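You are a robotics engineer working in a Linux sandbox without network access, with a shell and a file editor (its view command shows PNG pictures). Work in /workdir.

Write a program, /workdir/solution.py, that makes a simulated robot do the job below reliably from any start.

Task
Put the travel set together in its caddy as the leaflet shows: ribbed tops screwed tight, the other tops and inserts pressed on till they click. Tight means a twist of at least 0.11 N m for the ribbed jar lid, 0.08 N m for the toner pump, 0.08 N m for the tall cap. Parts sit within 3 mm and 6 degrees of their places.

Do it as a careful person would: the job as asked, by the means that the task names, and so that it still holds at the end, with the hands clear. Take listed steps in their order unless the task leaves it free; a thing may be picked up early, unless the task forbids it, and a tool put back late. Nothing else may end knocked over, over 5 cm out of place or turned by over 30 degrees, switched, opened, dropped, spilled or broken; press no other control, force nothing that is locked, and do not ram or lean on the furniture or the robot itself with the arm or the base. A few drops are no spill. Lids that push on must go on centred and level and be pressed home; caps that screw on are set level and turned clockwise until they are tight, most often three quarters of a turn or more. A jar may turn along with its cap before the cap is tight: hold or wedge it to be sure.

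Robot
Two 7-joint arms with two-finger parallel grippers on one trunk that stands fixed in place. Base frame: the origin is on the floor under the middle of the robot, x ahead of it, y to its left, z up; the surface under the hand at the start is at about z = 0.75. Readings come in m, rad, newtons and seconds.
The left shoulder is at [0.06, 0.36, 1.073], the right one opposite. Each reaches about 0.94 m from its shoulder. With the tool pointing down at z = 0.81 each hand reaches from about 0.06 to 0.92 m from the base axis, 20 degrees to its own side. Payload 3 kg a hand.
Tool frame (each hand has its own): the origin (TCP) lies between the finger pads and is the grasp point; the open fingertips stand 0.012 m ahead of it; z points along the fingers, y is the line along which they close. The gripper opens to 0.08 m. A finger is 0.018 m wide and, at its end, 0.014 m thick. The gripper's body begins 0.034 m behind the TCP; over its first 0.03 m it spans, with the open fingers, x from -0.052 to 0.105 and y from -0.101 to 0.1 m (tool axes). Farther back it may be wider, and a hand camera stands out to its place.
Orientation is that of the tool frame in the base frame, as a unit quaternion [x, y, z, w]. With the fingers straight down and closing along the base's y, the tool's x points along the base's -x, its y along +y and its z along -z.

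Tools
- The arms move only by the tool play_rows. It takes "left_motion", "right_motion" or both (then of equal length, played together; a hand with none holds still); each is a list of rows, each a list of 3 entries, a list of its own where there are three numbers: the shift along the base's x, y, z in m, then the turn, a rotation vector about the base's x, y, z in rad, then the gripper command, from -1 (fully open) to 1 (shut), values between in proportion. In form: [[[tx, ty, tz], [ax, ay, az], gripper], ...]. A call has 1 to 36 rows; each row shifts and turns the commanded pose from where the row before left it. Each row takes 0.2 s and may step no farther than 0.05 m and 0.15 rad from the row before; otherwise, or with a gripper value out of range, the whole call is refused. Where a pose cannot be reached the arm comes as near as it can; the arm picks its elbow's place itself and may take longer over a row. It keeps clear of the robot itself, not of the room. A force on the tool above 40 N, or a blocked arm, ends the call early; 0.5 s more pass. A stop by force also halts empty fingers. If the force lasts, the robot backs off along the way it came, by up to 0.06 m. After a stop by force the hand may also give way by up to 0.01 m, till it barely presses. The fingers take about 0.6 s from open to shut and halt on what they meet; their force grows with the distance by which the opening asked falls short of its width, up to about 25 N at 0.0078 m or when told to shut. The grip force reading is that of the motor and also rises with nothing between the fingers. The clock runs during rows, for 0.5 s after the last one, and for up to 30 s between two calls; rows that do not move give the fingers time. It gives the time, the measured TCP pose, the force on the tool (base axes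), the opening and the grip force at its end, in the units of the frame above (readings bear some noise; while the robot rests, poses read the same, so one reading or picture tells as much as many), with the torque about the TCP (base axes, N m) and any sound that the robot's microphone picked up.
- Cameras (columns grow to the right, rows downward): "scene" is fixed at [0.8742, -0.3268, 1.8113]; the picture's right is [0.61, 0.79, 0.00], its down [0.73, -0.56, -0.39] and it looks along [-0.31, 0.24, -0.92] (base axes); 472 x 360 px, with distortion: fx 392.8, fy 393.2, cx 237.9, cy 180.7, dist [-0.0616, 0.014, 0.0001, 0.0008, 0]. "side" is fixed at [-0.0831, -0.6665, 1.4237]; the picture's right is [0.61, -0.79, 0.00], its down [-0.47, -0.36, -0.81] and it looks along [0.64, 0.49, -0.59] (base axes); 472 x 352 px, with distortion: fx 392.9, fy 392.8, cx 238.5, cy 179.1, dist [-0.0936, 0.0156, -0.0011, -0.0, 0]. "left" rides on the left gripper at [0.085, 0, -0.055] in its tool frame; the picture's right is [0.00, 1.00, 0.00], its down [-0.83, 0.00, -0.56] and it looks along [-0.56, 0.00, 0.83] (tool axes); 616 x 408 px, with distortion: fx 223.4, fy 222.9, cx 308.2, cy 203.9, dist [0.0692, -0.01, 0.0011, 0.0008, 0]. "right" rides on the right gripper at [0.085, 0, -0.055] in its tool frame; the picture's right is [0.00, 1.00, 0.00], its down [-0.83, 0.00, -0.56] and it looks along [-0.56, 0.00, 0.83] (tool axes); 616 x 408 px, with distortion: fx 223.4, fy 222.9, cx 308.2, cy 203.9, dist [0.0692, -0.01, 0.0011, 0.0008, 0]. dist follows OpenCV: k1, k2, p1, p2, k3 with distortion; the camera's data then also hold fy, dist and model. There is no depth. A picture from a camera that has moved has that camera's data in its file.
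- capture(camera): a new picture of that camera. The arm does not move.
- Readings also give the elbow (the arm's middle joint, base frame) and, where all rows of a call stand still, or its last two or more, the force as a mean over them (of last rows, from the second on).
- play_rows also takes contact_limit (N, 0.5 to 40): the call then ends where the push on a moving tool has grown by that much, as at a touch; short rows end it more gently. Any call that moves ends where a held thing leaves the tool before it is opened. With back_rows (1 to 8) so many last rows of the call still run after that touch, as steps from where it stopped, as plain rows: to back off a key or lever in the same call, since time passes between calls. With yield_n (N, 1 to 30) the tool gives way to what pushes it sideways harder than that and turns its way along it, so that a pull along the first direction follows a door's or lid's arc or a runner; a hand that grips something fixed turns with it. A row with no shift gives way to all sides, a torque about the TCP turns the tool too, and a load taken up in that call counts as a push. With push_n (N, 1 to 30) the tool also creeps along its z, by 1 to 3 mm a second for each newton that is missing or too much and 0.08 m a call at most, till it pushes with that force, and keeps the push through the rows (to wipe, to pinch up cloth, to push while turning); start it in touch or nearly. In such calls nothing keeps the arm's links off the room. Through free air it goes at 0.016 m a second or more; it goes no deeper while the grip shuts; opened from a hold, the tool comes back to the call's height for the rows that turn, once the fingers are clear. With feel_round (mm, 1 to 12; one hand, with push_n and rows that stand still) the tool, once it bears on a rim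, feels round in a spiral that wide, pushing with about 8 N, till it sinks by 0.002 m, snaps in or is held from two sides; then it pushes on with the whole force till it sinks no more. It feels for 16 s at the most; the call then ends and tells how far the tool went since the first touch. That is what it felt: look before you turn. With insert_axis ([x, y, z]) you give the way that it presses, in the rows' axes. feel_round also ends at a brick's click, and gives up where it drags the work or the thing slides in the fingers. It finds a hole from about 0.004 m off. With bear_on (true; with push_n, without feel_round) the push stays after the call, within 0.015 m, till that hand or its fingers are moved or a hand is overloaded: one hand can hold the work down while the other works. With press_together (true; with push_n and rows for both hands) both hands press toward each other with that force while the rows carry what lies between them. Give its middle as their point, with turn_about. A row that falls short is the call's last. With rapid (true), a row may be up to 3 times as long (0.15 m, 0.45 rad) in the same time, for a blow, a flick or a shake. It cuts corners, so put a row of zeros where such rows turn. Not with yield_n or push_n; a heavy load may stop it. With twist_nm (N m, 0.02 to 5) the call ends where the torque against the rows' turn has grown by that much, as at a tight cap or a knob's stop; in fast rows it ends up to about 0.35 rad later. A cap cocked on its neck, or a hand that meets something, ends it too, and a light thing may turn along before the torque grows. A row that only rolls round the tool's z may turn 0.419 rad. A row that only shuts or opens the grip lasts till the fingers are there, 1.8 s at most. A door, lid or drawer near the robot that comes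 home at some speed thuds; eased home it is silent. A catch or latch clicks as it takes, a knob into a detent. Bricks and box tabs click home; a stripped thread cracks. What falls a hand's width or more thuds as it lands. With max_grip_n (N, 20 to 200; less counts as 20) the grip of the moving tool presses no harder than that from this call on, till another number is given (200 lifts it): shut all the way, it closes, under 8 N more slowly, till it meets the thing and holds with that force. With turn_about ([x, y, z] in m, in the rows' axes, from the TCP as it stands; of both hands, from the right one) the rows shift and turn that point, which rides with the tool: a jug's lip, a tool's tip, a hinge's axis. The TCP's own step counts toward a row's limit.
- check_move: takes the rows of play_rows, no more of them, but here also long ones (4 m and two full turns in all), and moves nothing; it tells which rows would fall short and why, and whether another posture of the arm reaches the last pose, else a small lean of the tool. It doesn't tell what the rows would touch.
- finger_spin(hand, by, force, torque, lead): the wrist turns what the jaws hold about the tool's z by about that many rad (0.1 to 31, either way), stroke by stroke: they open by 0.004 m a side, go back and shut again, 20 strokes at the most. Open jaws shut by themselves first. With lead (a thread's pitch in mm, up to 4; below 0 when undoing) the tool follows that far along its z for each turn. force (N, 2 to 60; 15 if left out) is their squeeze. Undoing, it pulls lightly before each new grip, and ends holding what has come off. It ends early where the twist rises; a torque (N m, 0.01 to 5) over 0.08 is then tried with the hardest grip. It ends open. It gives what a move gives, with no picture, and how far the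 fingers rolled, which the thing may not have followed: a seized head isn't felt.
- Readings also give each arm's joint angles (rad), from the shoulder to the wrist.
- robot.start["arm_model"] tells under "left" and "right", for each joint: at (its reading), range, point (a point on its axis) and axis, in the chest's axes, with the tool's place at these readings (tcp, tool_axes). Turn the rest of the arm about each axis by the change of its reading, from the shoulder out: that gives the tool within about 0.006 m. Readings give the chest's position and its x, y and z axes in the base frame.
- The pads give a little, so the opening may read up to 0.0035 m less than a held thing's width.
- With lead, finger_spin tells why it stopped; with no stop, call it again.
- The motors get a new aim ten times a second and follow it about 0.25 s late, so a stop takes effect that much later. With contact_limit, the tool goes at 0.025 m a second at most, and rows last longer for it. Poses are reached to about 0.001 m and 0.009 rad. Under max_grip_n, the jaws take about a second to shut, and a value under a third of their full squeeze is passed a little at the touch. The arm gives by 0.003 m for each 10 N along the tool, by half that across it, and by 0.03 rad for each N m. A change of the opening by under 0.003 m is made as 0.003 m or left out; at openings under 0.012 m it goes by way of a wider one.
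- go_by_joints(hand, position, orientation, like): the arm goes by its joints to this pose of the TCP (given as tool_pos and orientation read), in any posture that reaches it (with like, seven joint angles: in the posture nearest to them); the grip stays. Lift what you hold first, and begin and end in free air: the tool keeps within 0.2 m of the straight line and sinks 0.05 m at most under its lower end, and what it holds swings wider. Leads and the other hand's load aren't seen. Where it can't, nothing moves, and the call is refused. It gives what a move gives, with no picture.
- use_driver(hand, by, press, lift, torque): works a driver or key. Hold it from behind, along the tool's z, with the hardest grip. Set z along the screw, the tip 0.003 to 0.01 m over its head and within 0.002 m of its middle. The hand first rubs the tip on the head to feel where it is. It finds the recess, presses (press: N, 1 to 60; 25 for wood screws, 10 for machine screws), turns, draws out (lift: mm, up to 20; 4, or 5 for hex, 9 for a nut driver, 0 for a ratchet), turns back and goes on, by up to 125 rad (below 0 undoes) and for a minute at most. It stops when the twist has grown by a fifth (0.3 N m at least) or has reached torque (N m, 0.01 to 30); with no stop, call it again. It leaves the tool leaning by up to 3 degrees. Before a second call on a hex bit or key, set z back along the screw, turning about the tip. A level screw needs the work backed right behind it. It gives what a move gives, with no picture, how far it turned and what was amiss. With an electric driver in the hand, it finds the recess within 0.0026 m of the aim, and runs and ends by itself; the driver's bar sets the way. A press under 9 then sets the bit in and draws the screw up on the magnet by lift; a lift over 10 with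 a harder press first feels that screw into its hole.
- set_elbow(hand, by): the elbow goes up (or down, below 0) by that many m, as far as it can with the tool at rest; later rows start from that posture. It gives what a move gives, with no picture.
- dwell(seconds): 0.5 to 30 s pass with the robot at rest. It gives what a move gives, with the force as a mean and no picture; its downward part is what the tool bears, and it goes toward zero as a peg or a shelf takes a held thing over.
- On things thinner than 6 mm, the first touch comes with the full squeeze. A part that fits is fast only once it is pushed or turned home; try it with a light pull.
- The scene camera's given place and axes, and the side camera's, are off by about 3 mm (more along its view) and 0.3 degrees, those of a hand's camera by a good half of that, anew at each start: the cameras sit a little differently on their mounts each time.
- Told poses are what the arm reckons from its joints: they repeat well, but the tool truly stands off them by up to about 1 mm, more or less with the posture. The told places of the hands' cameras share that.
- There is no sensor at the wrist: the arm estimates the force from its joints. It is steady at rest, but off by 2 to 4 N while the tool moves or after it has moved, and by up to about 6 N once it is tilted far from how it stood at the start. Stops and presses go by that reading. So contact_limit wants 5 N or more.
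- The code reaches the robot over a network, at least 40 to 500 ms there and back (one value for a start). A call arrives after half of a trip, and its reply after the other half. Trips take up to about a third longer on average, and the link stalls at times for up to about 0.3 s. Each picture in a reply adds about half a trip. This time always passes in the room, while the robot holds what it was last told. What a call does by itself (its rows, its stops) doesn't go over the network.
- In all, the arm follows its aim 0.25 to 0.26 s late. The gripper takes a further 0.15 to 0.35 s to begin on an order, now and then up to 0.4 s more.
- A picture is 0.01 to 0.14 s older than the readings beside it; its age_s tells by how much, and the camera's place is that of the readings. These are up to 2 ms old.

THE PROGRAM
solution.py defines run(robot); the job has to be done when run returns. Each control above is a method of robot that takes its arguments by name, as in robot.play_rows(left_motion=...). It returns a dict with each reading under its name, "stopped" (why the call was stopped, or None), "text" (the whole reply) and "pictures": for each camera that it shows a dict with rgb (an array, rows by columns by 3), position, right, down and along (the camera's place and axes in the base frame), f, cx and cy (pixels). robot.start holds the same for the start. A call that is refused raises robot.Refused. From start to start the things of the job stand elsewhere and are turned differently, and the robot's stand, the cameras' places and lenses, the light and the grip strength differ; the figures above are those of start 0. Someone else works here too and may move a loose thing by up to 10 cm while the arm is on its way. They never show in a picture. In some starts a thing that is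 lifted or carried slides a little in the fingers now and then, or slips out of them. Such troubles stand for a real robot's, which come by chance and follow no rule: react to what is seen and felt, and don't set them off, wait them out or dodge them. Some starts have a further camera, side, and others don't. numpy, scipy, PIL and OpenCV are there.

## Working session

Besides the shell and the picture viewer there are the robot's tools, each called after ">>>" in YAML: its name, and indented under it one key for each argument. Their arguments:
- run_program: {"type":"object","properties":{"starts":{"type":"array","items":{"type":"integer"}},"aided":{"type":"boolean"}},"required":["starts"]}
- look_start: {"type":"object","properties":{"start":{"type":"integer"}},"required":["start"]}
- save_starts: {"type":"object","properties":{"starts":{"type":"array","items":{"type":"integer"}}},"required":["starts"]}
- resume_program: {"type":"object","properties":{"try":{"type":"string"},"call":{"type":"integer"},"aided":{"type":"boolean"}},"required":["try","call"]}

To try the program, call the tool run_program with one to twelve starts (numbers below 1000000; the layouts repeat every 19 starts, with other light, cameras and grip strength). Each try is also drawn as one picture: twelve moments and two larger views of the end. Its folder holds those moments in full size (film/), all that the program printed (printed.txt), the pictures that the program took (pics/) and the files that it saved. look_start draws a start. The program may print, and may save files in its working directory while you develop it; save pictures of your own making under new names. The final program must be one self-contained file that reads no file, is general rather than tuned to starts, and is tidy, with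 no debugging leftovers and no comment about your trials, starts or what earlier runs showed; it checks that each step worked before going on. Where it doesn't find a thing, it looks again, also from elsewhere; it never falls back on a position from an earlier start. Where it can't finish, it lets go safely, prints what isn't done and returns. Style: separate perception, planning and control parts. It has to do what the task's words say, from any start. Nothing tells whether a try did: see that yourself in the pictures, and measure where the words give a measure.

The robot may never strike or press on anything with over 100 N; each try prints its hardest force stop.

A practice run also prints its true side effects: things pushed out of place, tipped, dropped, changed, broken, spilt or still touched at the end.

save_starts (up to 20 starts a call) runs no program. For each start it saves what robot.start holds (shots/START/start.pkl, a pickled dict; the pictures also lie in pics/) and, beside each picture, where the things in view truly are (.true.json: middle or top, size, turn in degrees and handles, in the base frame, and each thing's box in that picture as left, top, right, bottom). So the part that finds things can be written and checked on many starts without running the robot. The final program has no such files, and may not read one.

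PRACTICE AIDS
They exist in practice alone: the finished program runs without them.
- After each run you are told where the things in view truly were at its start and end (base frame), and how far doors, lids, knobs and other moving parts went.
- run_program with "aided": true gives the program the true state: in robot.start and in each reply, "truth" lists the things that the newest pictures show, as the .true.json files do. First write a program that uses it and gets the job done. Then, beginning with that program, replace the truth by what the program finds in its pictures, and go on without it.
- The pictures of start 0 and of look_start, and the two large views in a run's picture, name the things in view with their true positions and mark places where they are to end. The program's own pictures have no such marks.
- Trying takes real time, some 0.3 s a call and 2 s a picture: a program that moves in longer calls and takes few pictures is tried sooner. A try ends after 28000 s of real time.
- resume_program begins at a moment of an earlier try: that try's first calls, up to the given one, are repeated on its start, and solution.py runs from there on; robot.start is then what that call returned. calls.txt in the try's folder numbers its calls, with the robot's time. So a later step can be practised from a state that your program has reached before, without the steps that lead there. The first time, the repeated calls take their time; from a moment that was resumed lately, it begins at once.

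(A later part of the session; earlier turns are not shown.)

View /workdir/tmp/m0.png

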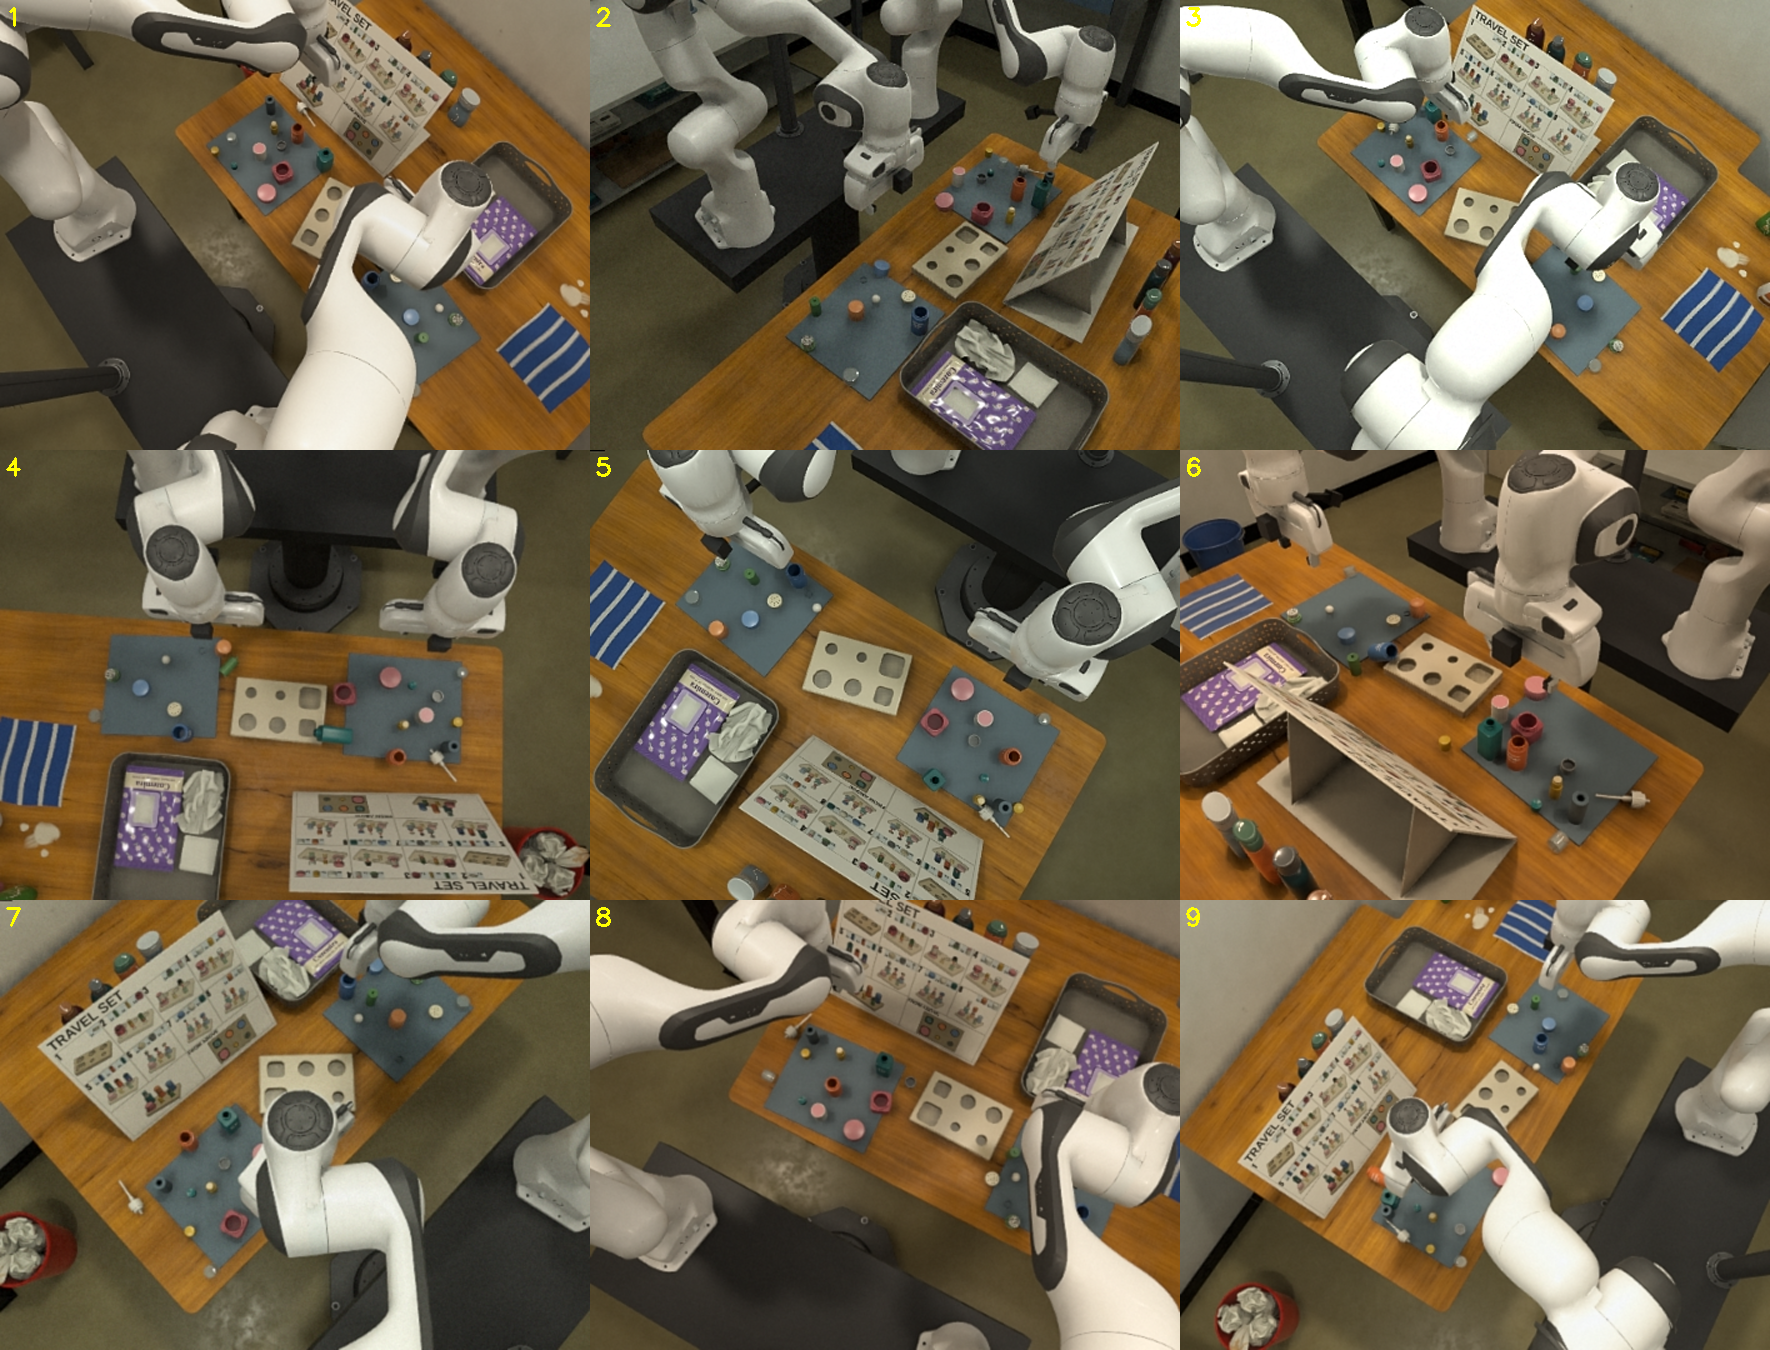

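```bash
cd /workdir; cat > base.py <<'E'
import numpy as np, cv2, pickle
from scipy.spatial.transform import Rotation as Rot
class Cam:
    def __init__(s,p):
        s.rgb=p.get('rgb'); s.pos=np.array(p['position'],float)
        R=np.array([p['right'],p['down'],p['along']],float); u,_,v=np.linalg.svd(R); s.R=u@v
        s.K=np.array([[p['f'],0,p['cx']],[0,p.get('fy',p['f']),p['cy']],[0,0,1.]]); s.dist=np.array(p.get('dist',np.zeros(5)),float)
    def project(s,P):
        P=np.asarray(P,float); q=(P.reshape(-1,3)-s.pos)@s.R.T
        uv,_=cv2.projectPoints(q,np.zeros(3),np.zeros(3),s.K,s.dist); return uv.reshape(P.shape[:-1]+(2,))
    def ray(s,uv):
        uv=np.asarray(uv,float); n=cv2.undistortPointsIter(uv.reshape(-1,1,2),s.K,s.dist,None,None,(3,30,1e-9)).reshape(-1,2)
        d=np.c_[n,np.ones(len(n))]@s.R; d/=np.linalg.norm(d,axis=1)[:,None]; return d.reshape(uv.shape[:-1]+(3,))
    def onz(s,uv,z):
        d=s.ray(uv); return s.pos+d*((z-s.pos[2])/d[...,2])[...,None]
DOWN=Rot.from_quat([0,1,0,0])
def ori(yaw=0,pitch=0):
    return Rot.from_euler('z',yaw,degrees=True)*Rot.from_euler('y',pitch,degrees=True)*DOWN
class Arm:
    def __init__(s,robot,hand):
        s.r=robot; s.h=hand; s.g=-1; s.take(robot.start)
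    def take(s,o):
        s.o=o; s.p=np.array(o[s.h+'_tool_pos']); s.R=Rot.from_quat(o[s.h+'_orientation']); return o
    def rows(s,p,R,g,step=0.04,rstep=0.14):
        d=np.array(p)-s.p; w=(R*s.R.inv()).as_rotvec()
        n=max(1,int(np.ceil(max(np.linalg.norm(d)/step,np.linalg.norm(w)/rstep))))
        return [[list(map(float,d/n)),list(map(float,w/n)),g] for _ in range(n)]
    def go(s,p=None,R=None,g=None,step=0.04,rstep=0.14,**kw):
        p=s.p if p is None else p; R=s.R if R is None else R
        if g is not None: s.g=g
        rows=s.rows(p,R,s.g,step,rstep)
        for i in range(0,len(rows),36):
            o=s.take(s.r.play_rows(**{s.h+'_motion':rows[i:i+36]},**kw))
            if o['stopped']: print('stopped',o['stopped']); break
        return o
    def look_from(s,cpos,R):
        return s.go(np.array(cpos)-R.apply([0.085,0,-0.055]),R)
E
python3 - <<'E'
from base import *
d=pickle.load(open('shots/0/start.pkl','rb'))
c=Cam(d['pictures']['left']); print(c.onz([[139,204],[344,227]],0.755))
def tri(obs):
    A=np.zeros((3,3));b=np.zeros(3)
    for c,uv in obs:
        r=c.ray(uv);M=np.eye(3)-np.outer(r,r);A+=M;b+=M@c.pos
    return np.linalg.solve(A,b)
s=Cam(d['pictures']['side']); sc=Cam(d['pictures']['scene'])
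print(tri([(s,[217,44]),(sc,[448,247])]))
E
cat > mk.sh <<'E'
#!/bin/bash
cat base.py "$1" > solution.py
E
chmod +x mk.sh
cat > e1.py <<'E'

def run(robot):
    L=Arm(robot,'left'); Rr=Arm(robot,'right')
    o=L.go(L.p+[0,0,0.03]); print(o['text']); print(o.keys(), o['pictures'].keys())
    print([m for m in dir(robot) if not m.startswith('_')])
    R=ori(-8,-30)
    for cp in ([0.56,0.06,1.02],[0.62,0.13,1.06],[0.61,-0.02,1.06],[0.58,0.14,0.97],[0.57,-0.02,0.97]):
        o=L.look_from(cp,R); print(L.p,o['stopped'])
        o=robot.capture(camera='left')
    print(o['text'],o.keys())
    print(robot.start.get('truth'))
E
./mk.sh e1.py
```

```text
[[ 0.70793773 -0.21086521  0.755     ]
 [ 0.7682054   0.20249666  0.755     ]]
[0.97635428 0.18927884 0.99431441]
```

>>> run_program:
  starts: [0]
  aided: true

```text
start 0: the program ran to its end; ended at 13 s after 11 calls; force stops 0; side effects: none; picture: runs/002_start0/film.png
truly, at the start (base frame, m): travel caddy middle [0.58, -0.167, 0.762], turned -92.0 degrees; square jar middle [0.566, -0.008, 0.776], turned -147.0 degrees; cream refill middle [0.573, 0.151, 0.779], turned 156.0 degrees; toner bottle middle [0.656, -0.01, 0.798], turned 145.0 degrees; lip balm middle [0.586, 0.09, 0.781], turned -67.0 degrees; roller bottle middle [0.461, 0.131, 0.788], turned -28.0 degrees; roller ball middle [0.608, -0.314, 0.766], turned -21.0 degrees; talc shaker middle [0.531, -0.339, 0.789], turned 40.0 degrees; brush handle middle [0.602, -0.412, 0.783], turned 142.0 degrees; ribbed jar lid middle [0.436, 0.009, 0.767], turned -159.0 degrees; toner pump middle [0.505, 0.216, 0.769], turned 147.0 degrees; pump button middle [0.439, 0.189, 0.763], turned 26.0 degrees; narrow cover middle [0.701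, 0.3, 0.762], turned -89.0 degrees; balm cap middle [0.549, 0.272, 0.76], turned 1.0 degrees; ball holder middle [0.474, 0.074, 0.766], turned 3.0 degrees; tall cap middle [0.457, -0.315, 0.772], turned -173.0 degrees
truly, at the end (base frame, m): travel caddy middle [0.58, -0.167, 0.762], turned -92.0 degrees; square jar middle [0.566, -0.008, 0.776], turned -147.0 degrees; cream refill middle [0.573, 0.151, 0.779], turned 156.0 degrees; toner bottle middle [0.656, -0.01, 0.798], turned 145.0 degrees; lip balm middle [0.586, 0.09, 0.781], turned -67.0 degrees; roller bottle middle [0.461, 0.131, 0.788], turned -28.0 degrees; roller ball middle [0.608, -0.314, 0.766], turned -21.0 degrees; talc shaker middle [0.531, -0.339, 0.789], turned 40.0 degrees; brush handle middle [0.602, -0.412, 0.783], turned 142.0 degrees; ribbed jar lid middle [0.436, 0.009, 0.767], turned -159.0 degrees; toner pump middle [0.505, 0.216, 0.769], turned 147.0 degrees; pump button middle [0.439, 0.189, 0.763], turned 26.0 degrees; narrow cover middle [0.701, 0.3, 0.762], turned -89.0 degrees; balm cap middle [0.549, 0.272, 0.76], turned 1.0 degrees; ball holder middle [0.474, 0.074, 0.766], turned 3.0 degrees; tall cap middle [0.457, -0.315, 0.772], turned -173.0 degrees
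599 0.0453 1.0164] None
[0.72   0.1159 1.0537] None
[ 0.7104 -0.0343  1.0553] None
[0.6792 0.1261 0.9643] None
[ 0.6711 -0.034   0.9653] None
taken dict_keys(['stopped', 'text', 'taken', 'truth', 'pictures'])
[{'name': 'travel caddy', 'centre': [0.58, -0.167, 0.762], 'size': [0.21, 0.136, 0.024], 'yaw': -92.0, 'tilt': 0, 'foot_top_z': [0.75, 0.774]}, {'name': 'square jar', 'centre': [0.566, -0.008, 0.776], 'size': [0.048, 0.048, 0.041], 'yaw': -147.0, 'tilt': 0, 'foot_top_z': [0.756, 0.797]}, {'name': 'cream refill', 'centre': [0.573, 0.151, 0.779], 'size': [0.033, 0.033, 0.047], 'yaw': 156.0, 'tilt': 0, 'foot_top_z': [0.756, 0.803]}, {'name': 'toner bottle', 'centre': [0.656, -0.01, 0.798], 'size': [0.036, 0.036, 0.084], 'yaw': 145.0, 'tilt': 0, 'foot_top_z': [0.756, 0.84]}, {'name': 'lip balm', 'centre': [0.586, 0.09, 0.781], 'size': [0.02, 0.02, 0.05], 'yaw': -67.0, 'tilt': 0, 'foot_top_z': [0.756, 0.806]}, {'name': 'roller bottle', 'centre': [0.461, 0.131, 0.788], 'size': [0.035, 0.035, 0.065], 'yaw': -28.0, 'tilt': 0, 'foot_top_z': [0.756, 0.821]}, {'name': 'roller ball', 'centre': [0.608, -0.314, 0.766], 'size': [0.02, 0.02, 0.02], 'yaw': -21.0, 'tilt': 0, 'foot_top_z': [0.756, 0.776]}, {'name': 'talc shaker', 'centre': [0.531, -0.339, 0.789], 'size': [0.038, 0.038, 0.066], 'yaw': 40.0, 'tilt': 0, 'foot_top_z': [0.756, 0.822]}, {'name': 'brush handle', 'centre': [0.602, -0.412, 0.783], 'size': [0.024, 0.024, 0.054], 'yaw': 142.0, 'tilt': 0, 'foot_top_z': [0.756, 0.81]}, {'name': 'ribbed jar lid', 'centre': [0.436, 0.009, 0.767], 'size': [0.048, 0.048, 0.023], 'yaw': -159.0, 'tilt': 0, 'foot_top_z': [0.756, 0.779]}, {'name': 'toner pump', 'centre': [0.505, 0.216, 0.769], 'size': [0.027, 0.027, 0.089], 'yaw': 147.0, 'tilt': 90, 'foot_top_z': [0.756, 0.783]}, {'name':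 'pump button', 'centre': [0.439, 0.189, 0.763], 'size': [0.018, 0.018, 0.014], 'yaw': 26.0, 'tilt': 0, 'foot_top_z': [0.756, 0.77]}, {'name': 'narrow cover', 'centre': [0.701, 0.3, 0.762], 'size': [0.027, 0.027, 0.025], 'yaw': -89.0, 'tilt': 0, 'foot_top_z': [0.75, 0.775]}, {'name': 'balm cap', 'centre': [0.549, 0.272, 0.76], 'size': [0.021, 0.021, 0.023], 'yaw': 1.0, 'tilt': 89, 'foot_top_z': [0.747, 0.773]}, {'name': 'ball holder', 'centre': [0.474, 0.074, 0.766], 'size': [0.026, 0.026, 0.02], 'yaw': 3.0, 'tilt': 0, 'foot_top_z': [0.756, 0.776]}, {'name': 'tall cap', 'centre': [0.457, -0.315, 0.772], 'size': [0.035, 0.035, 0.037], 'yaw': -173.0, 'tilt': 15, 'foot_top_z': [0.75, 0.795]}]
```

```bash
cd /workdir; ls runs/002_start0 runs/002_start0/pics; head -c 3000 runs/002_start0/printed.txt; cat runs/002_start0/calls.txt | cut -c1-200
```

```text
runs/002_start0:
calls.txt
film
film.png
pics
printed.txt
solution.py

runs/002_start0/pics:
000_left.json
000_left.png
000_right.json
000_right.png
000_scene.json
000_scene.png
000_side.json
000_side.png
003_left.json
003_left.png
006_left.json
006_left.png
008_left.json
008_left.png
010_left.json
010_left.png
013_left.json
013_left.png
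time_s: 0.9
left_tool_pos: [0.5362, 0.1237, 1.1065]
left_orientation: [0.0, 1.0, 0.0, 0.0]
left_wrist_force: [-0.1, -0.2, 0.0]
left_torque: [0.05, -0.04, 0.08]
left_width: 0.0802
left_grasp_force: 0.0
left_joint angles: [0.367, -0.075, 0.091, 2.063, 0.007, 1.152, 0.456]
left_elbow: [0.1119, 0.3319, 1.394]
right_tool_pos: [0.4851, -0.3983, 1.1004]
right_orientation: [0.0, 1.0, 0.0, -0.001]
right_wrist_force: [0.3, 0.2, 0.6]
right_torque: [-0.05, 0.08, 0.03]
right_width: 0.0802
right_grasp_force: 0.0
right_joint angles: [-0.086, -0.389, -0.003, 2.4, -0.002, 1.131, -0.089]
right_elbow: [0.016, -0.3572, 1.3971]
left joints allow a turn about the tool's z of: [4.014, -1.571]
chest position: [0.0001, -0.0, 1.0732]
chest axes: [[1.0, 0.0, -0.0002], [0.0, 1.0, 0.0], [0.0002, 0.0, 1.0]]
dict_keys(['stopped', 'text', 'time_s', 'left_tool_pos', 'left_orientation', 'left_wrist_force', 'left_torque', 'left_width', 'left_grasp_force', 'left_joint angles', 'left_elbow', 'right_tool_pos', 'right_orientation', 'right_wrist_force', 'right_torque', 'right_width', 'right_grasp_force', 'right_joint angles', 'right_elbow', "left joints allow a turn about the tool's z of", 'chest position', 'chest axes', 'truth', 'pictures']) dict_keys([])
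['Refused', 'start']
[0.6599 0.0453 1.0164] None
[0.72   0.1159 1.0537] None
[ 0.7104 -0.0343  1.0553] None
[0.6792 0.1261 0.9643] None
[ 0.6711 -0.034   0.9653] None
taken dict_keys(['stopped', 'text', 'taken', 'truth', 'pictures'])
[{'name': 'travel caddy', 'centre': [0.58, -0.167, 0.762], 'size': [0.21, 0.136, 0.024], 'yaw': -92.0, 'tilt': 0, 'foot_top_z': [0.75, 0.774]}, {'name': 'square jar', 'centre': [0.566, -0.008, 0.776], 'size': [0.048, 0.048, 0.041], 'yaw': -147.0, 'tilt': 0, 'foot_top_z': [0.756, 0.797]}, {'name': 'cream refill', 'centre': [0.573, 0.151, 0.779], 'size': [0.033, 0.033, 0.047], 'yaw': 156.0, 'tilt': 0, 'foot_top_z': [0.756, 0.803]}, {'name': 'toner bottle', 'centre': [0.656, -0.01, 0.798], 'size': [0.036, 0.036, 0.084], 'yaw': 145.0, 'tilt': 0, 'foot_top_z': [0.756, 0.84]}, {'name': 'lip balm', 'centre': [0.586, 0.09, 0.781], 'size': [0.02, 0.02, 0.05], 'yaw': -67.0, 'tilt': 0, 'foot_top_z': [0.756, 0.806]}, {'name': 'roller bottle', 'centre': [0.461, 0.131, 0.788], 'size': [0.035, 0.035, 0.065], 'yaw': -28.0, 'tilt': 0, 'foot_top_z': [0.756, 0.821]}, {'name': 'roller ball', 'centre': [0.608, -0.314, 0.766], 'size': [0.02, 0.02, 0.02], 'yaw': -21.0, 'tilt': 0, 'foot_top_z': [0.756, 0.776]}, {'name': 'talc shaker', 'centre': [0.531, -0.339, 0.789], 'size': [0.038, 0.038, 0.066], 'yaw': 40.0, 'tilt': 0, 'foot_top_z': [0.756, 0.822]}, {'name': 'brush handle', 'centre': [0.602, -0.412, 0.783], 'size': [0.024, 0.024, 0.054], 'yaw': 142.0, 'tilt': 0, 'foot_top_z': [0.756, 0.81]}, {'name': 'ribbed jar lid', 'centre': [0.436, 0.009, 0.767], 'size': [0.048, 0.048, 0.023], 'yaw': -159.0, 'tilt': 0, 'foot_top_z': [0.756, 0.779]}, {'name': 'toner pump', 'centre': [0.505, 0.216, 0.769], 'size': [0.027, 0.027, 0.089], 'y1 0.9 s play_rows
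2 2.9 s play_rows
3 3.3 s capture
4 5.0 s play_rows
5 5.4 s capture
6 7.3 s play_rows
7 7.7 s capture
8 9.8 s play_rows
9 10.2 s capture
10 12.4 s play_rows
11 12.8 s capture
```

```bash
cd /workdir; python3 - <<'E'
import cv2,numpy as np
ims=[cv2.rotate(cv2.imread(f'runs/002_start0/pics/{n:03d}_left.png'),cv2.ROTATE_180) for n in (6,8,10,13)]
im=np.vstack([np.hstack(ims[:2]),np.hstack(ims[2:])]); cv2.imwrite('tmp/a.png',cv2.resize(im,None,fx=1.5,fy=1.5,interpolation=cv2.INTER_CUBIC))
E
```

```text
(no output)
```

View /workdir/tmp/a.png

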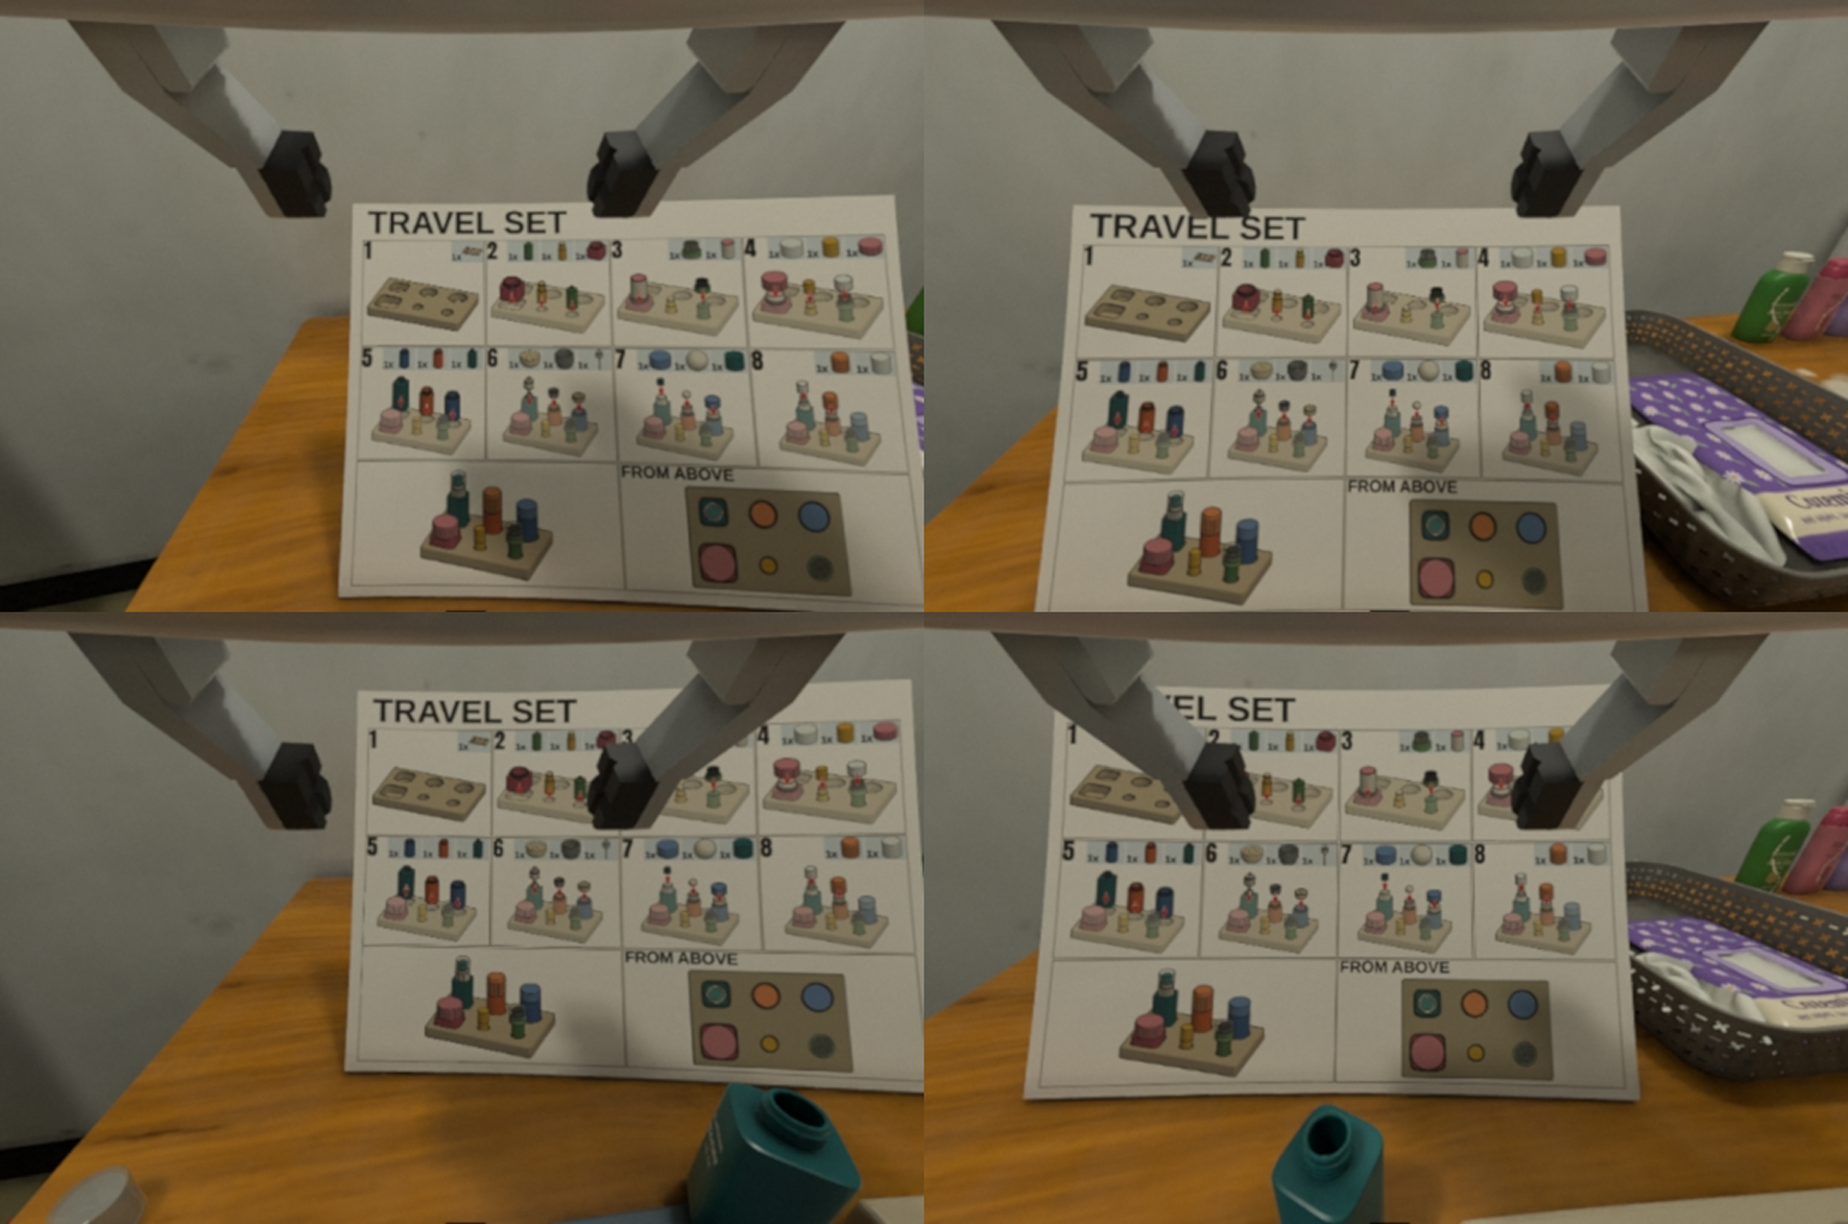

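```bash
cd /workdir; cat >> base.py <<'E'
def tri(obs):
    A=np.zeros((3,3));b=np.zeros(3)
    for c,uv in obs:
        r=c.ray(uv);M=np.eye(3)-np.outer(r,r);A+=M;b+=M@c.pos
    return np.linalg.solve(A,b)
E
cat > dev.py <<'E'
from base import *
import json,glob
def load(path):
    p=json.load(open(path[:-4]+'.json')); p['rgb']=cv2.imread(path)[...,::-1].copy(); return Cam(p)
def save(path,rgb): cv2.imwrite(path,np.ascontiguousarray(rgb[...,::-1]))
def sheet(ims,n,path):
    h=max(i.shape[0] for i in ims); w=max(i.shape[1] for i in ims); m=(len(ims)+n-1)//n
    out=np.zeros((m*h,n*w,3),np.uint8)
    for k,i in enumerate(ims): out[k//n*h:k//n*h+i.shape[0],k%n*w:k%n*w+i.shape[1]]=i
    save(path,out)
def virt(c,P,half,size=300,up=(0,0,1),gain=1.0):
    """rectified crop looking at P, half-width in m at P"""
    P=np.array(P,float); z=P-c.pos; D=np.linalg.norm(z); z/=D
    x=np.cross(z,up); 
    if np.linalg.norm(x)<1e-3: x=np.cross(z,[1,0,0])
    x/=np.linalg.norm(x); y=np.cross(z,x)
    g=(np.arange(size)+.5)/size*2-1; X,Y=np.meshgrid(g*half,g*half)
    uv=c.project(P+X[...,None]*x+Y[...,None]*y).astype(np.float32)
    return cv2.convertScaleAbs(cv2.remap(c.rgb,uv[...,0],uv[...,1],cv2.INTER_CUBIC),alpha=gain)
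E
python3 - <<'E'
from dev import *
c6,c13=[load(f'runs/002_start0/pics/{n:03d}_left.png') for n in (6,13)]
def u(x,y,ox,oy): return [615-((x-ox)/1.5-0.17),407-((y-oy)/1.5-0.17)]
print(tri([(c6,u(352,204,0,0)),(c13,u(1055,700,924,612))]))
print(tri([(c6,u(894,195,0,0)),(c13,u(1615,684,924,612))]))
print(tri([(c6,u(338,597,0,0)),(c13,u(1024,1098,924,612))]))
E
```

```text
[0.92225864 0.18265616 1.00670031]
[ 0.85208147 -0.23080754  1.0134825 ]
[0.77010988 0.20072185 0.75288964]
```

```bash
cd /workdir; cat > e2.py <<'E'

def run(robot):
    L=Arm(robot,'left'); Rr=Arm(robot,'right')
    TL=np.array([0.922,0.1827,1.008]); TR=np.array([0.852,-0.2308,1.010]); BL=np.array([0.770,0.2007,0.753])
    ex=TR-TL; ey=BL-TL; n=np.cross(ey,ex); n/=np.linalg.norm(n); n*=np.sign(n[2]); print(n)
    R=ori(-9,-25)
    log=[]
    def cap(h):
        o=robot.capture(camera=h); log.append(o['truth'])
    for v,us in ((0.36,(0.25,0.72)),(0.62,(0.72,0.25)),(0.86,(0.27,))):
        for u in us:
            cp=TL+u*ex+v*ey+0.135*n
            cp[2]=max(cp[2],0.905)
            o=L.look_from(cp,R); print(L.p,o['stopped']); cap('left')
    L.go(np.array([0.55,0.15,1.05]),ori(0,0))
    # the left gripper seen by the right camera
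    L.go(np.array([0.5,0.0,1.08]),ori(0,0))
    Rr.look_from([0.5,-0.33,1.13],ori(90,-56)); cap('right'); print(L.p,Rr.p,Rr.o['stopped'])
    L.go(R=ori(-90,0)); cap('right'); print(L.R.as_quat())
    L.go(g=1); L.go(); cap('right'); L.go(g=-1)
    Rr.go(np.array([0.5,-0.4,1.05]),ori(0,0))
    L.go(np.array([0.5,0.15,1.05]),ori(0,0))
    for A,h,pts in ((L,'left',[(0.40,0.03),(0.40,0.15),(0.50,0.22),(0.50,0.08),(0.6,0.26)]),(Rr,'right',[(0.40,-0.52),(0.40,-0.36),(0.5,-0.48),(0.5,-0.33),(0.5,-0.17)])):
        for x,y in pts:
            A.go(np.array([x+0.04,y,0.86]),ori(0,0)); cap(h)
        A.go(A.p+[0,0,0.15]); A.go(np.array([0.45,0.35 if h=='left' else -0.4,1.05]))
    pickle.dump(log,open('log.pkl','wb'))
    seen={}
    for t in log:
        for k in t: seen[k['name']]=k
    print([k for n,k in seen.items() if n not in [t['name'] for t in robot.start['truth']]])
E
./mk.sh e2.py
```

```text
(no output)
```

>>> run_program:
  starts: [0]
  aided: true

```text
start 0: the program ran to its end; ended at 71 s after 46 calls; force stops 0; side effects: none; picture: runs/003_start0/film.png
truly, at the start (base frame, m): travel caddy middle [0.58, -0.167, 0.762], turned -92.0 degrees; square jar middle [0.566, -0.008, 0.776], turned -147.0 degrees; cream refill middle [0.573, 0.151, 0.779], turned 156.0 degrees; toner bottle middle [0.656, -0.01, 0.798], turned 145.0 degrees; lip balm middle [0.586, 0.09, 0.781], turned -67.0 degrees; roller bottle middle [0.461, 0.131, 0.788], turned -28.0 degrees; roller ball middle [0.608, -0.314, 0.766], turned -21.0 degrees; talc shaker middle [0.531, -0.339, 0.789], turned 40.0 degrees; brush handle middle [0.602, -0.412, 0.783], turned 142.0 degrees; ribbed jar lid middle [0.436, 0.009, 0.767], turned -159.0 degrees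; toner pump middle [0.505, 0.216, 0.769], turned 147.0 degrees; pump button middle [0.439, 0.189, 0.763], turned 26.0 degrees; narrow cover middle [0.701, 0.3, 0.762], turned -89.0 degrees; balm cap middle [0.549, 0.272, 0.76], turned 1.0 degrees; ball holder middle [0.474, 0.074, 0.766], turned 3.0 degrees; tall cap middle [0.457, -0.315, 0.772], turned -173.0 degrees
truly, at the end (base frame, m): travel caddy middle [0.58, -0.167, 0.762], turned -92.0 degrees; square jar middle [0.566, -0.008, 0.776], turned -147.0 degrees; cream refill middle [0.573, 0.151, 0.779], turned 156.0 degrees; toner bottle middle [0.656, -0.01, 0.798], turned 145.0 degrees; lip balm middle [0.586, 0.09, 0.781], turned -67.0 degrees; roller bottle middle [0.461, 0.131, 0.788], turned -28.0 degrees; roller ball middle [0.608, -0.314, 0.766], turned -21.0 degrees; talc shaker middle [0.531, -0.339, 0.789], turned 40.0 degrees; brush handle middle [0.602, -0.412, 0.783], turned 142.0 degrees; ribbed jar lid middle [0.436, 0.009, 0.767], turned -159.0 degrees; toner pump middle [0.505, 0.216, 0.769], turned 147.0 degrees; pump button middle [0.439, 0.189, 0.763], turned 26.0 degrees; narrow cover middle [0.701, 0.3, 0.762], turned -89.0 degrees; balm cap middle [0.549, 0.272, 0.76], turned 1.0 degrees; ball holder middle [0.474, 0.074, 0.766], turned 3.0 degrees; tall cap middle [0.457, -0.315, 0.772], turned -173.0 degrees
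[-0.84527098  0.14557973  0.51412402]
[0.8337 0.0897 0.9727] None
[ 0.8017 -0.1051  0.9719] None
[ 0.7634 -0.0992  0.9091] None
[0.795  0.0931 0.9051] None
[0.758  0.0914 0.8902] None
[ 4.9900e-01 -7.0000e-04  1.0812e+00] [ 0.5006 -0.2374  1.1697] None
[ 0.70810445  0.70610416  0.0020003  -0.00100015]
[]
```

```bash
cd /workdir; ls runs/003_start0/pics/*.png | xargs -n1 basename | tr '\n' ' '; python3 - <<'E'
from dev import *
fs=sorted(glob.glob('runs/003_start0/pics/*.png'))[4:]
ims=[load(f).rgb[::-1,::-1][150:400,60:560] for f in fs[:5]]
sheet([cv2.resize(cv2.convertScaleAbs(i,alpha=1.4),None,fx=1.9,fy=1.9,interpolation=cv2.INTER_CUBIC) for i in ims],2,'tmp/a.png')
sheet([load(f).rgb[::-1,::-1] for f in fs[5:8]],3,'tmp/b.png')
log=pickle.load(open('runs/003_start0/log.pkl','rb'))
print([len(l) for l in log])
E
```

```text
000_left.png 000_right.png 000_scene.png 000_side.png 002_left.png 004_left.png 007_left.png 009_left.png 012_left.png 018_right.png 020_right.png 024_right.png 031_left.png 033_left.png 036_left.png 038_left.png 041_left.png 046_right.png 048_right.png 050_right.png 053_right.png 055_right.png [16, 16, 16, 16, 16, 16, 16, 16, 16, 16, 16, 16, 16, 16, 16, 16, 16, 16]
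```

View /workdir/tmp/a.png

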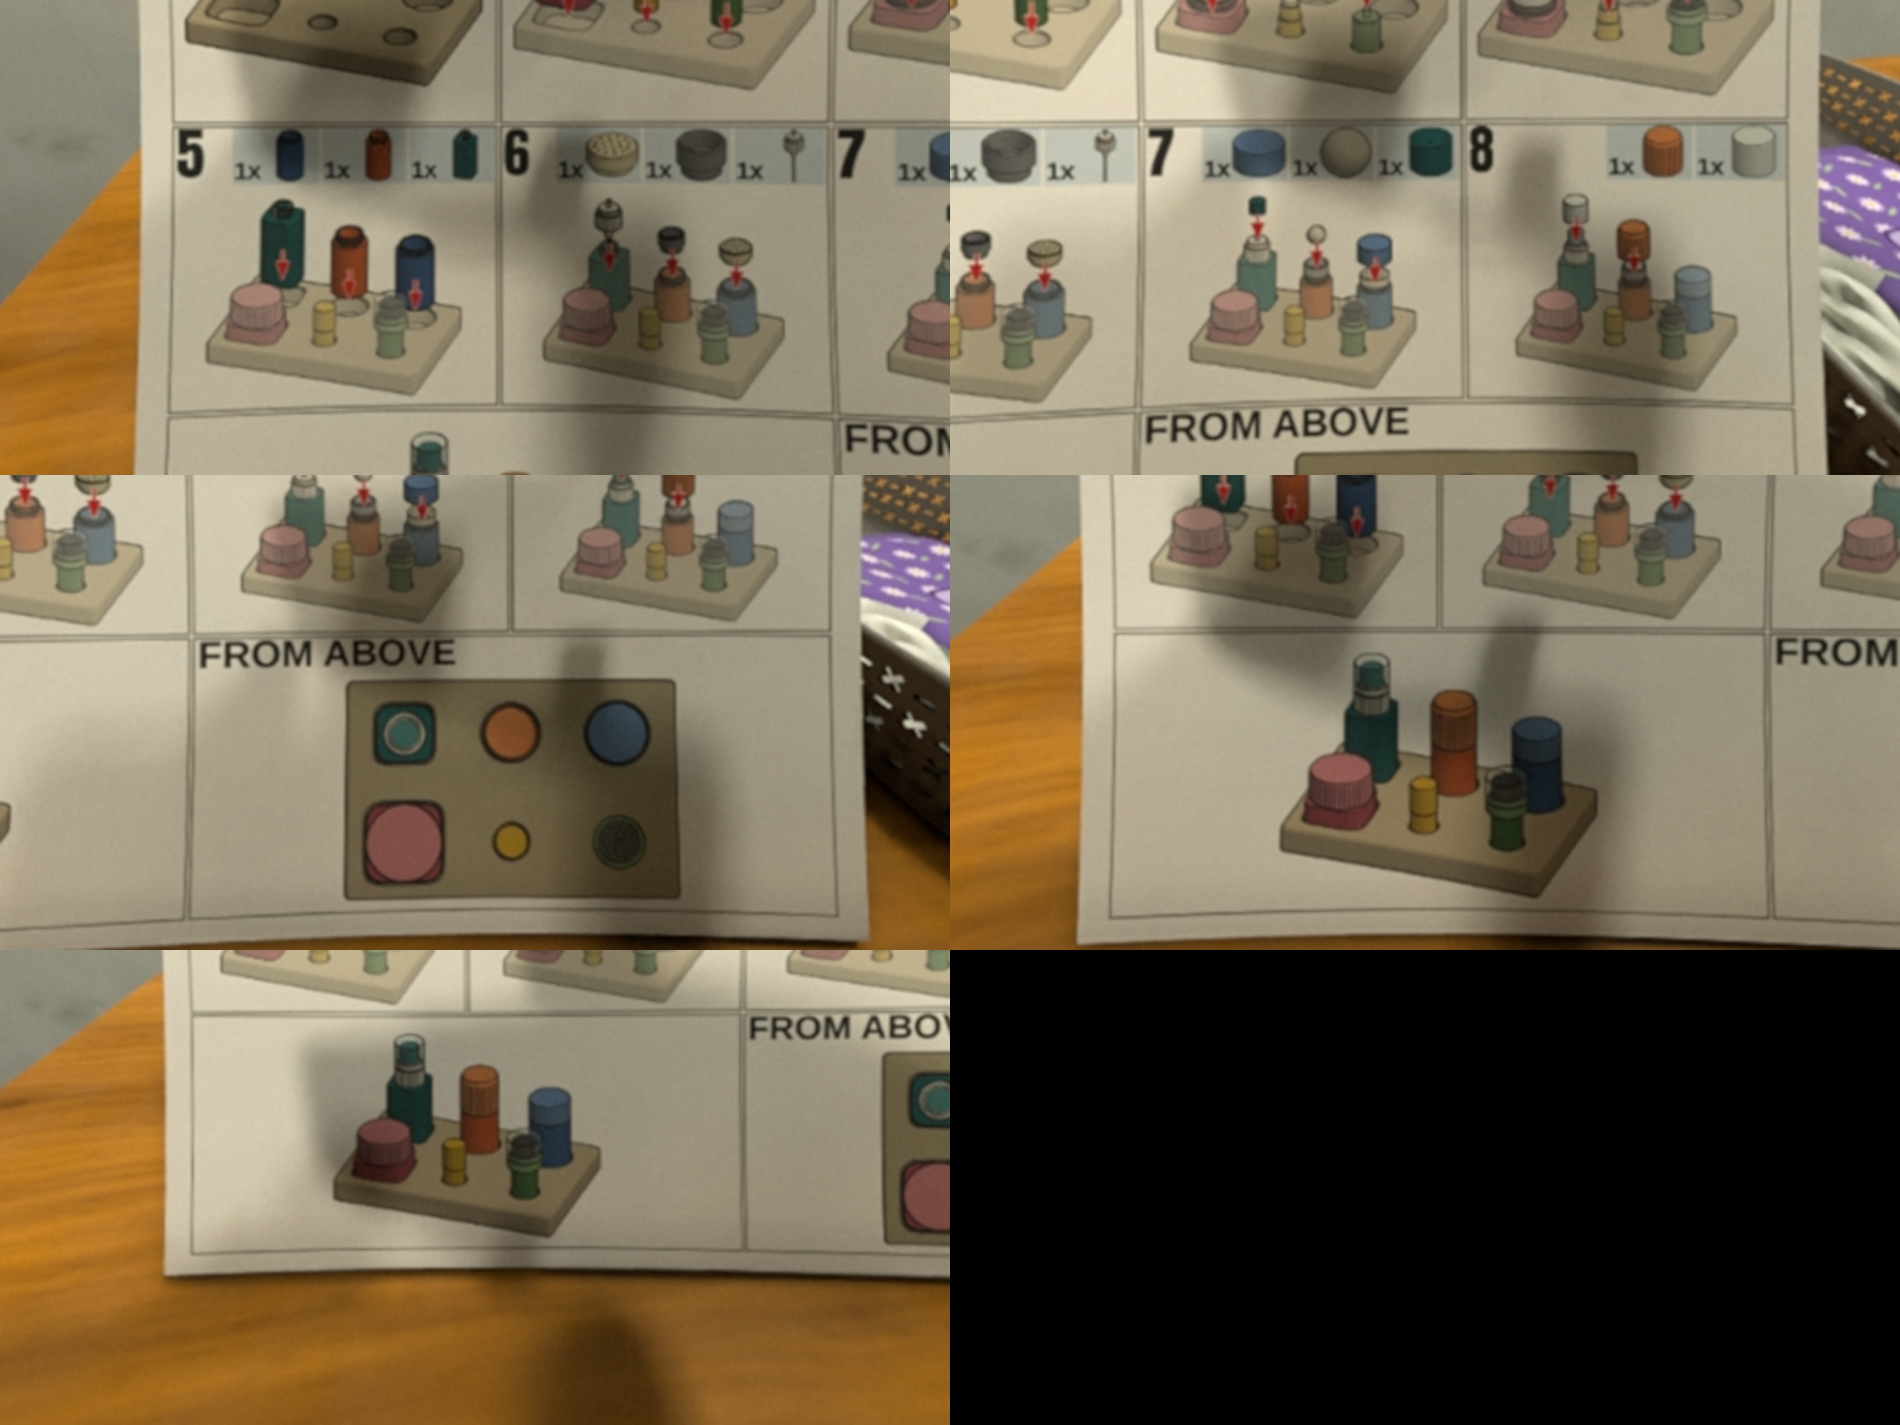

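View /workdir/tmp/b.png

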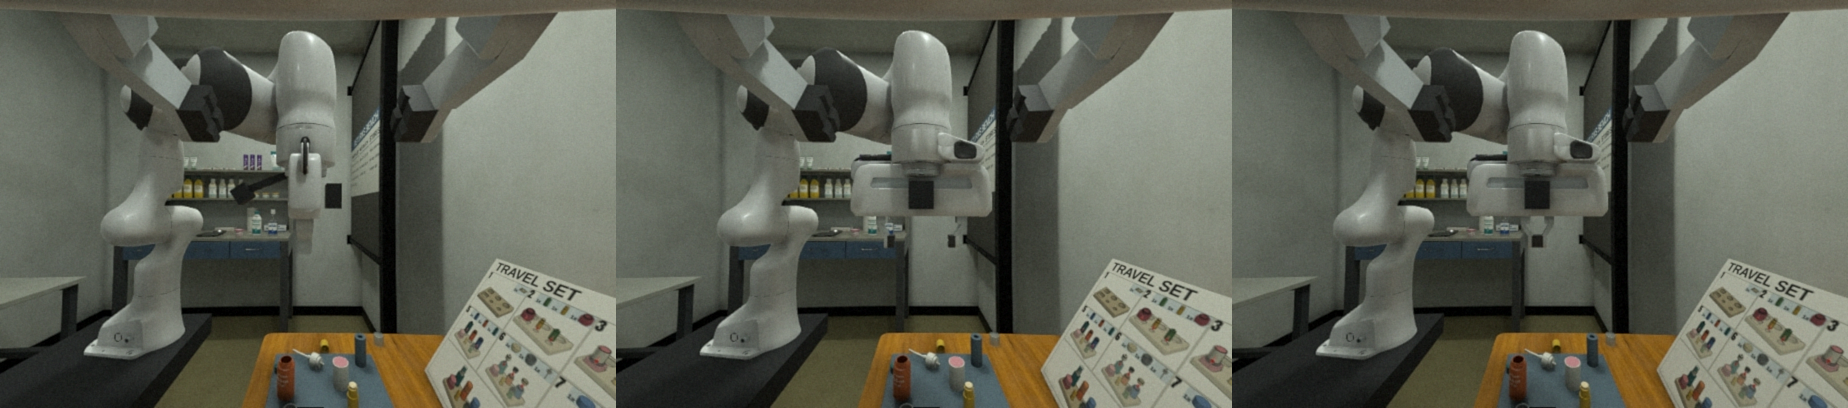

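```bash
cd /workdir; cat >> dev.py <<'E'
def planeview(c,O,ex,ey,xr,yr,ppm=4,grid=10,gain=1.5):
    """resample on the plane O+x*ex+y*ey (mm ranges), y up, with ticks"""
    xs=np.arange(xr[0]*ppm,xr[1]*ppm)/ppm; ys=np.arange(yr[1]*ppm,yr[0]*ppm,-1)/ppm
    X,Y=np.meshgrid(xs,ys); uv=c.project(np.array(O)+X[...,None]*np.array(ex)/1000+Y[...,None]*np.array(ey)/1000).astype(np.float32)
    im=cv2.convertScaleAbs(cv2.remap(c.rgb,uv[...,0],uv[...,1],cv2.INTER_CUBIC),alpha=gain); ov=im.copy()
    for x in range(int(np.ceil(xr[0]/grid))*grid,xr[1],grid):
        u=int((x-xr[0])*ppm); cv2.line(ov,(u,0),(u,im.shape[0]),(255,255,0),1)
        if x%(2*grid)==0: cv2.putText(im,str(x),(u+1,10),0,0.35,(255,255,0),1); cv2.putText(ov,str(x),(u+1,10),0,0.35,(255,255,0),1)
    for y in range(int(np.ceil(yr[0]/grid))*grid,yr[1],grid):
        v=int((yr[1]-y)*ppm); cv2.line(ov,(0,v),(im.shape[1],v),(255,255,0),1)
        if y%(2*grid)==0: cv2.putText(im,str(y),(0,v-1),0,0.35,(255,255,0),1); cv2.putText(ov,str(y),(0,v-1),0,0.35,(255,255,0),1)
    return cv2.addWeighted(im,0.75,ov,0.25,0)
E
python3 - <<'E'
from dev import *
a,b,c=[load(f'runs/003_start0/pics/{n:03d}_right.png') for n in (18,20,24)]
O=[0.4995,0,1.0805]
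sheet([planeview(a,O,[1,0,0],[0,0,1],(-130,110),(-30,230),3),planeview(b,O,[1,0,0],[0,0,1],(-130,130),(-30,230),3)],2,'tmp/a.png')
fs=sorted(glob.glob('runs/003_start0/pics/*.png'))[12:]
sheet([load(f).rgb[::-1,::-1] for f in fs[:9]],3,'tmp/b.png')
E
```

```text
(no output)
```

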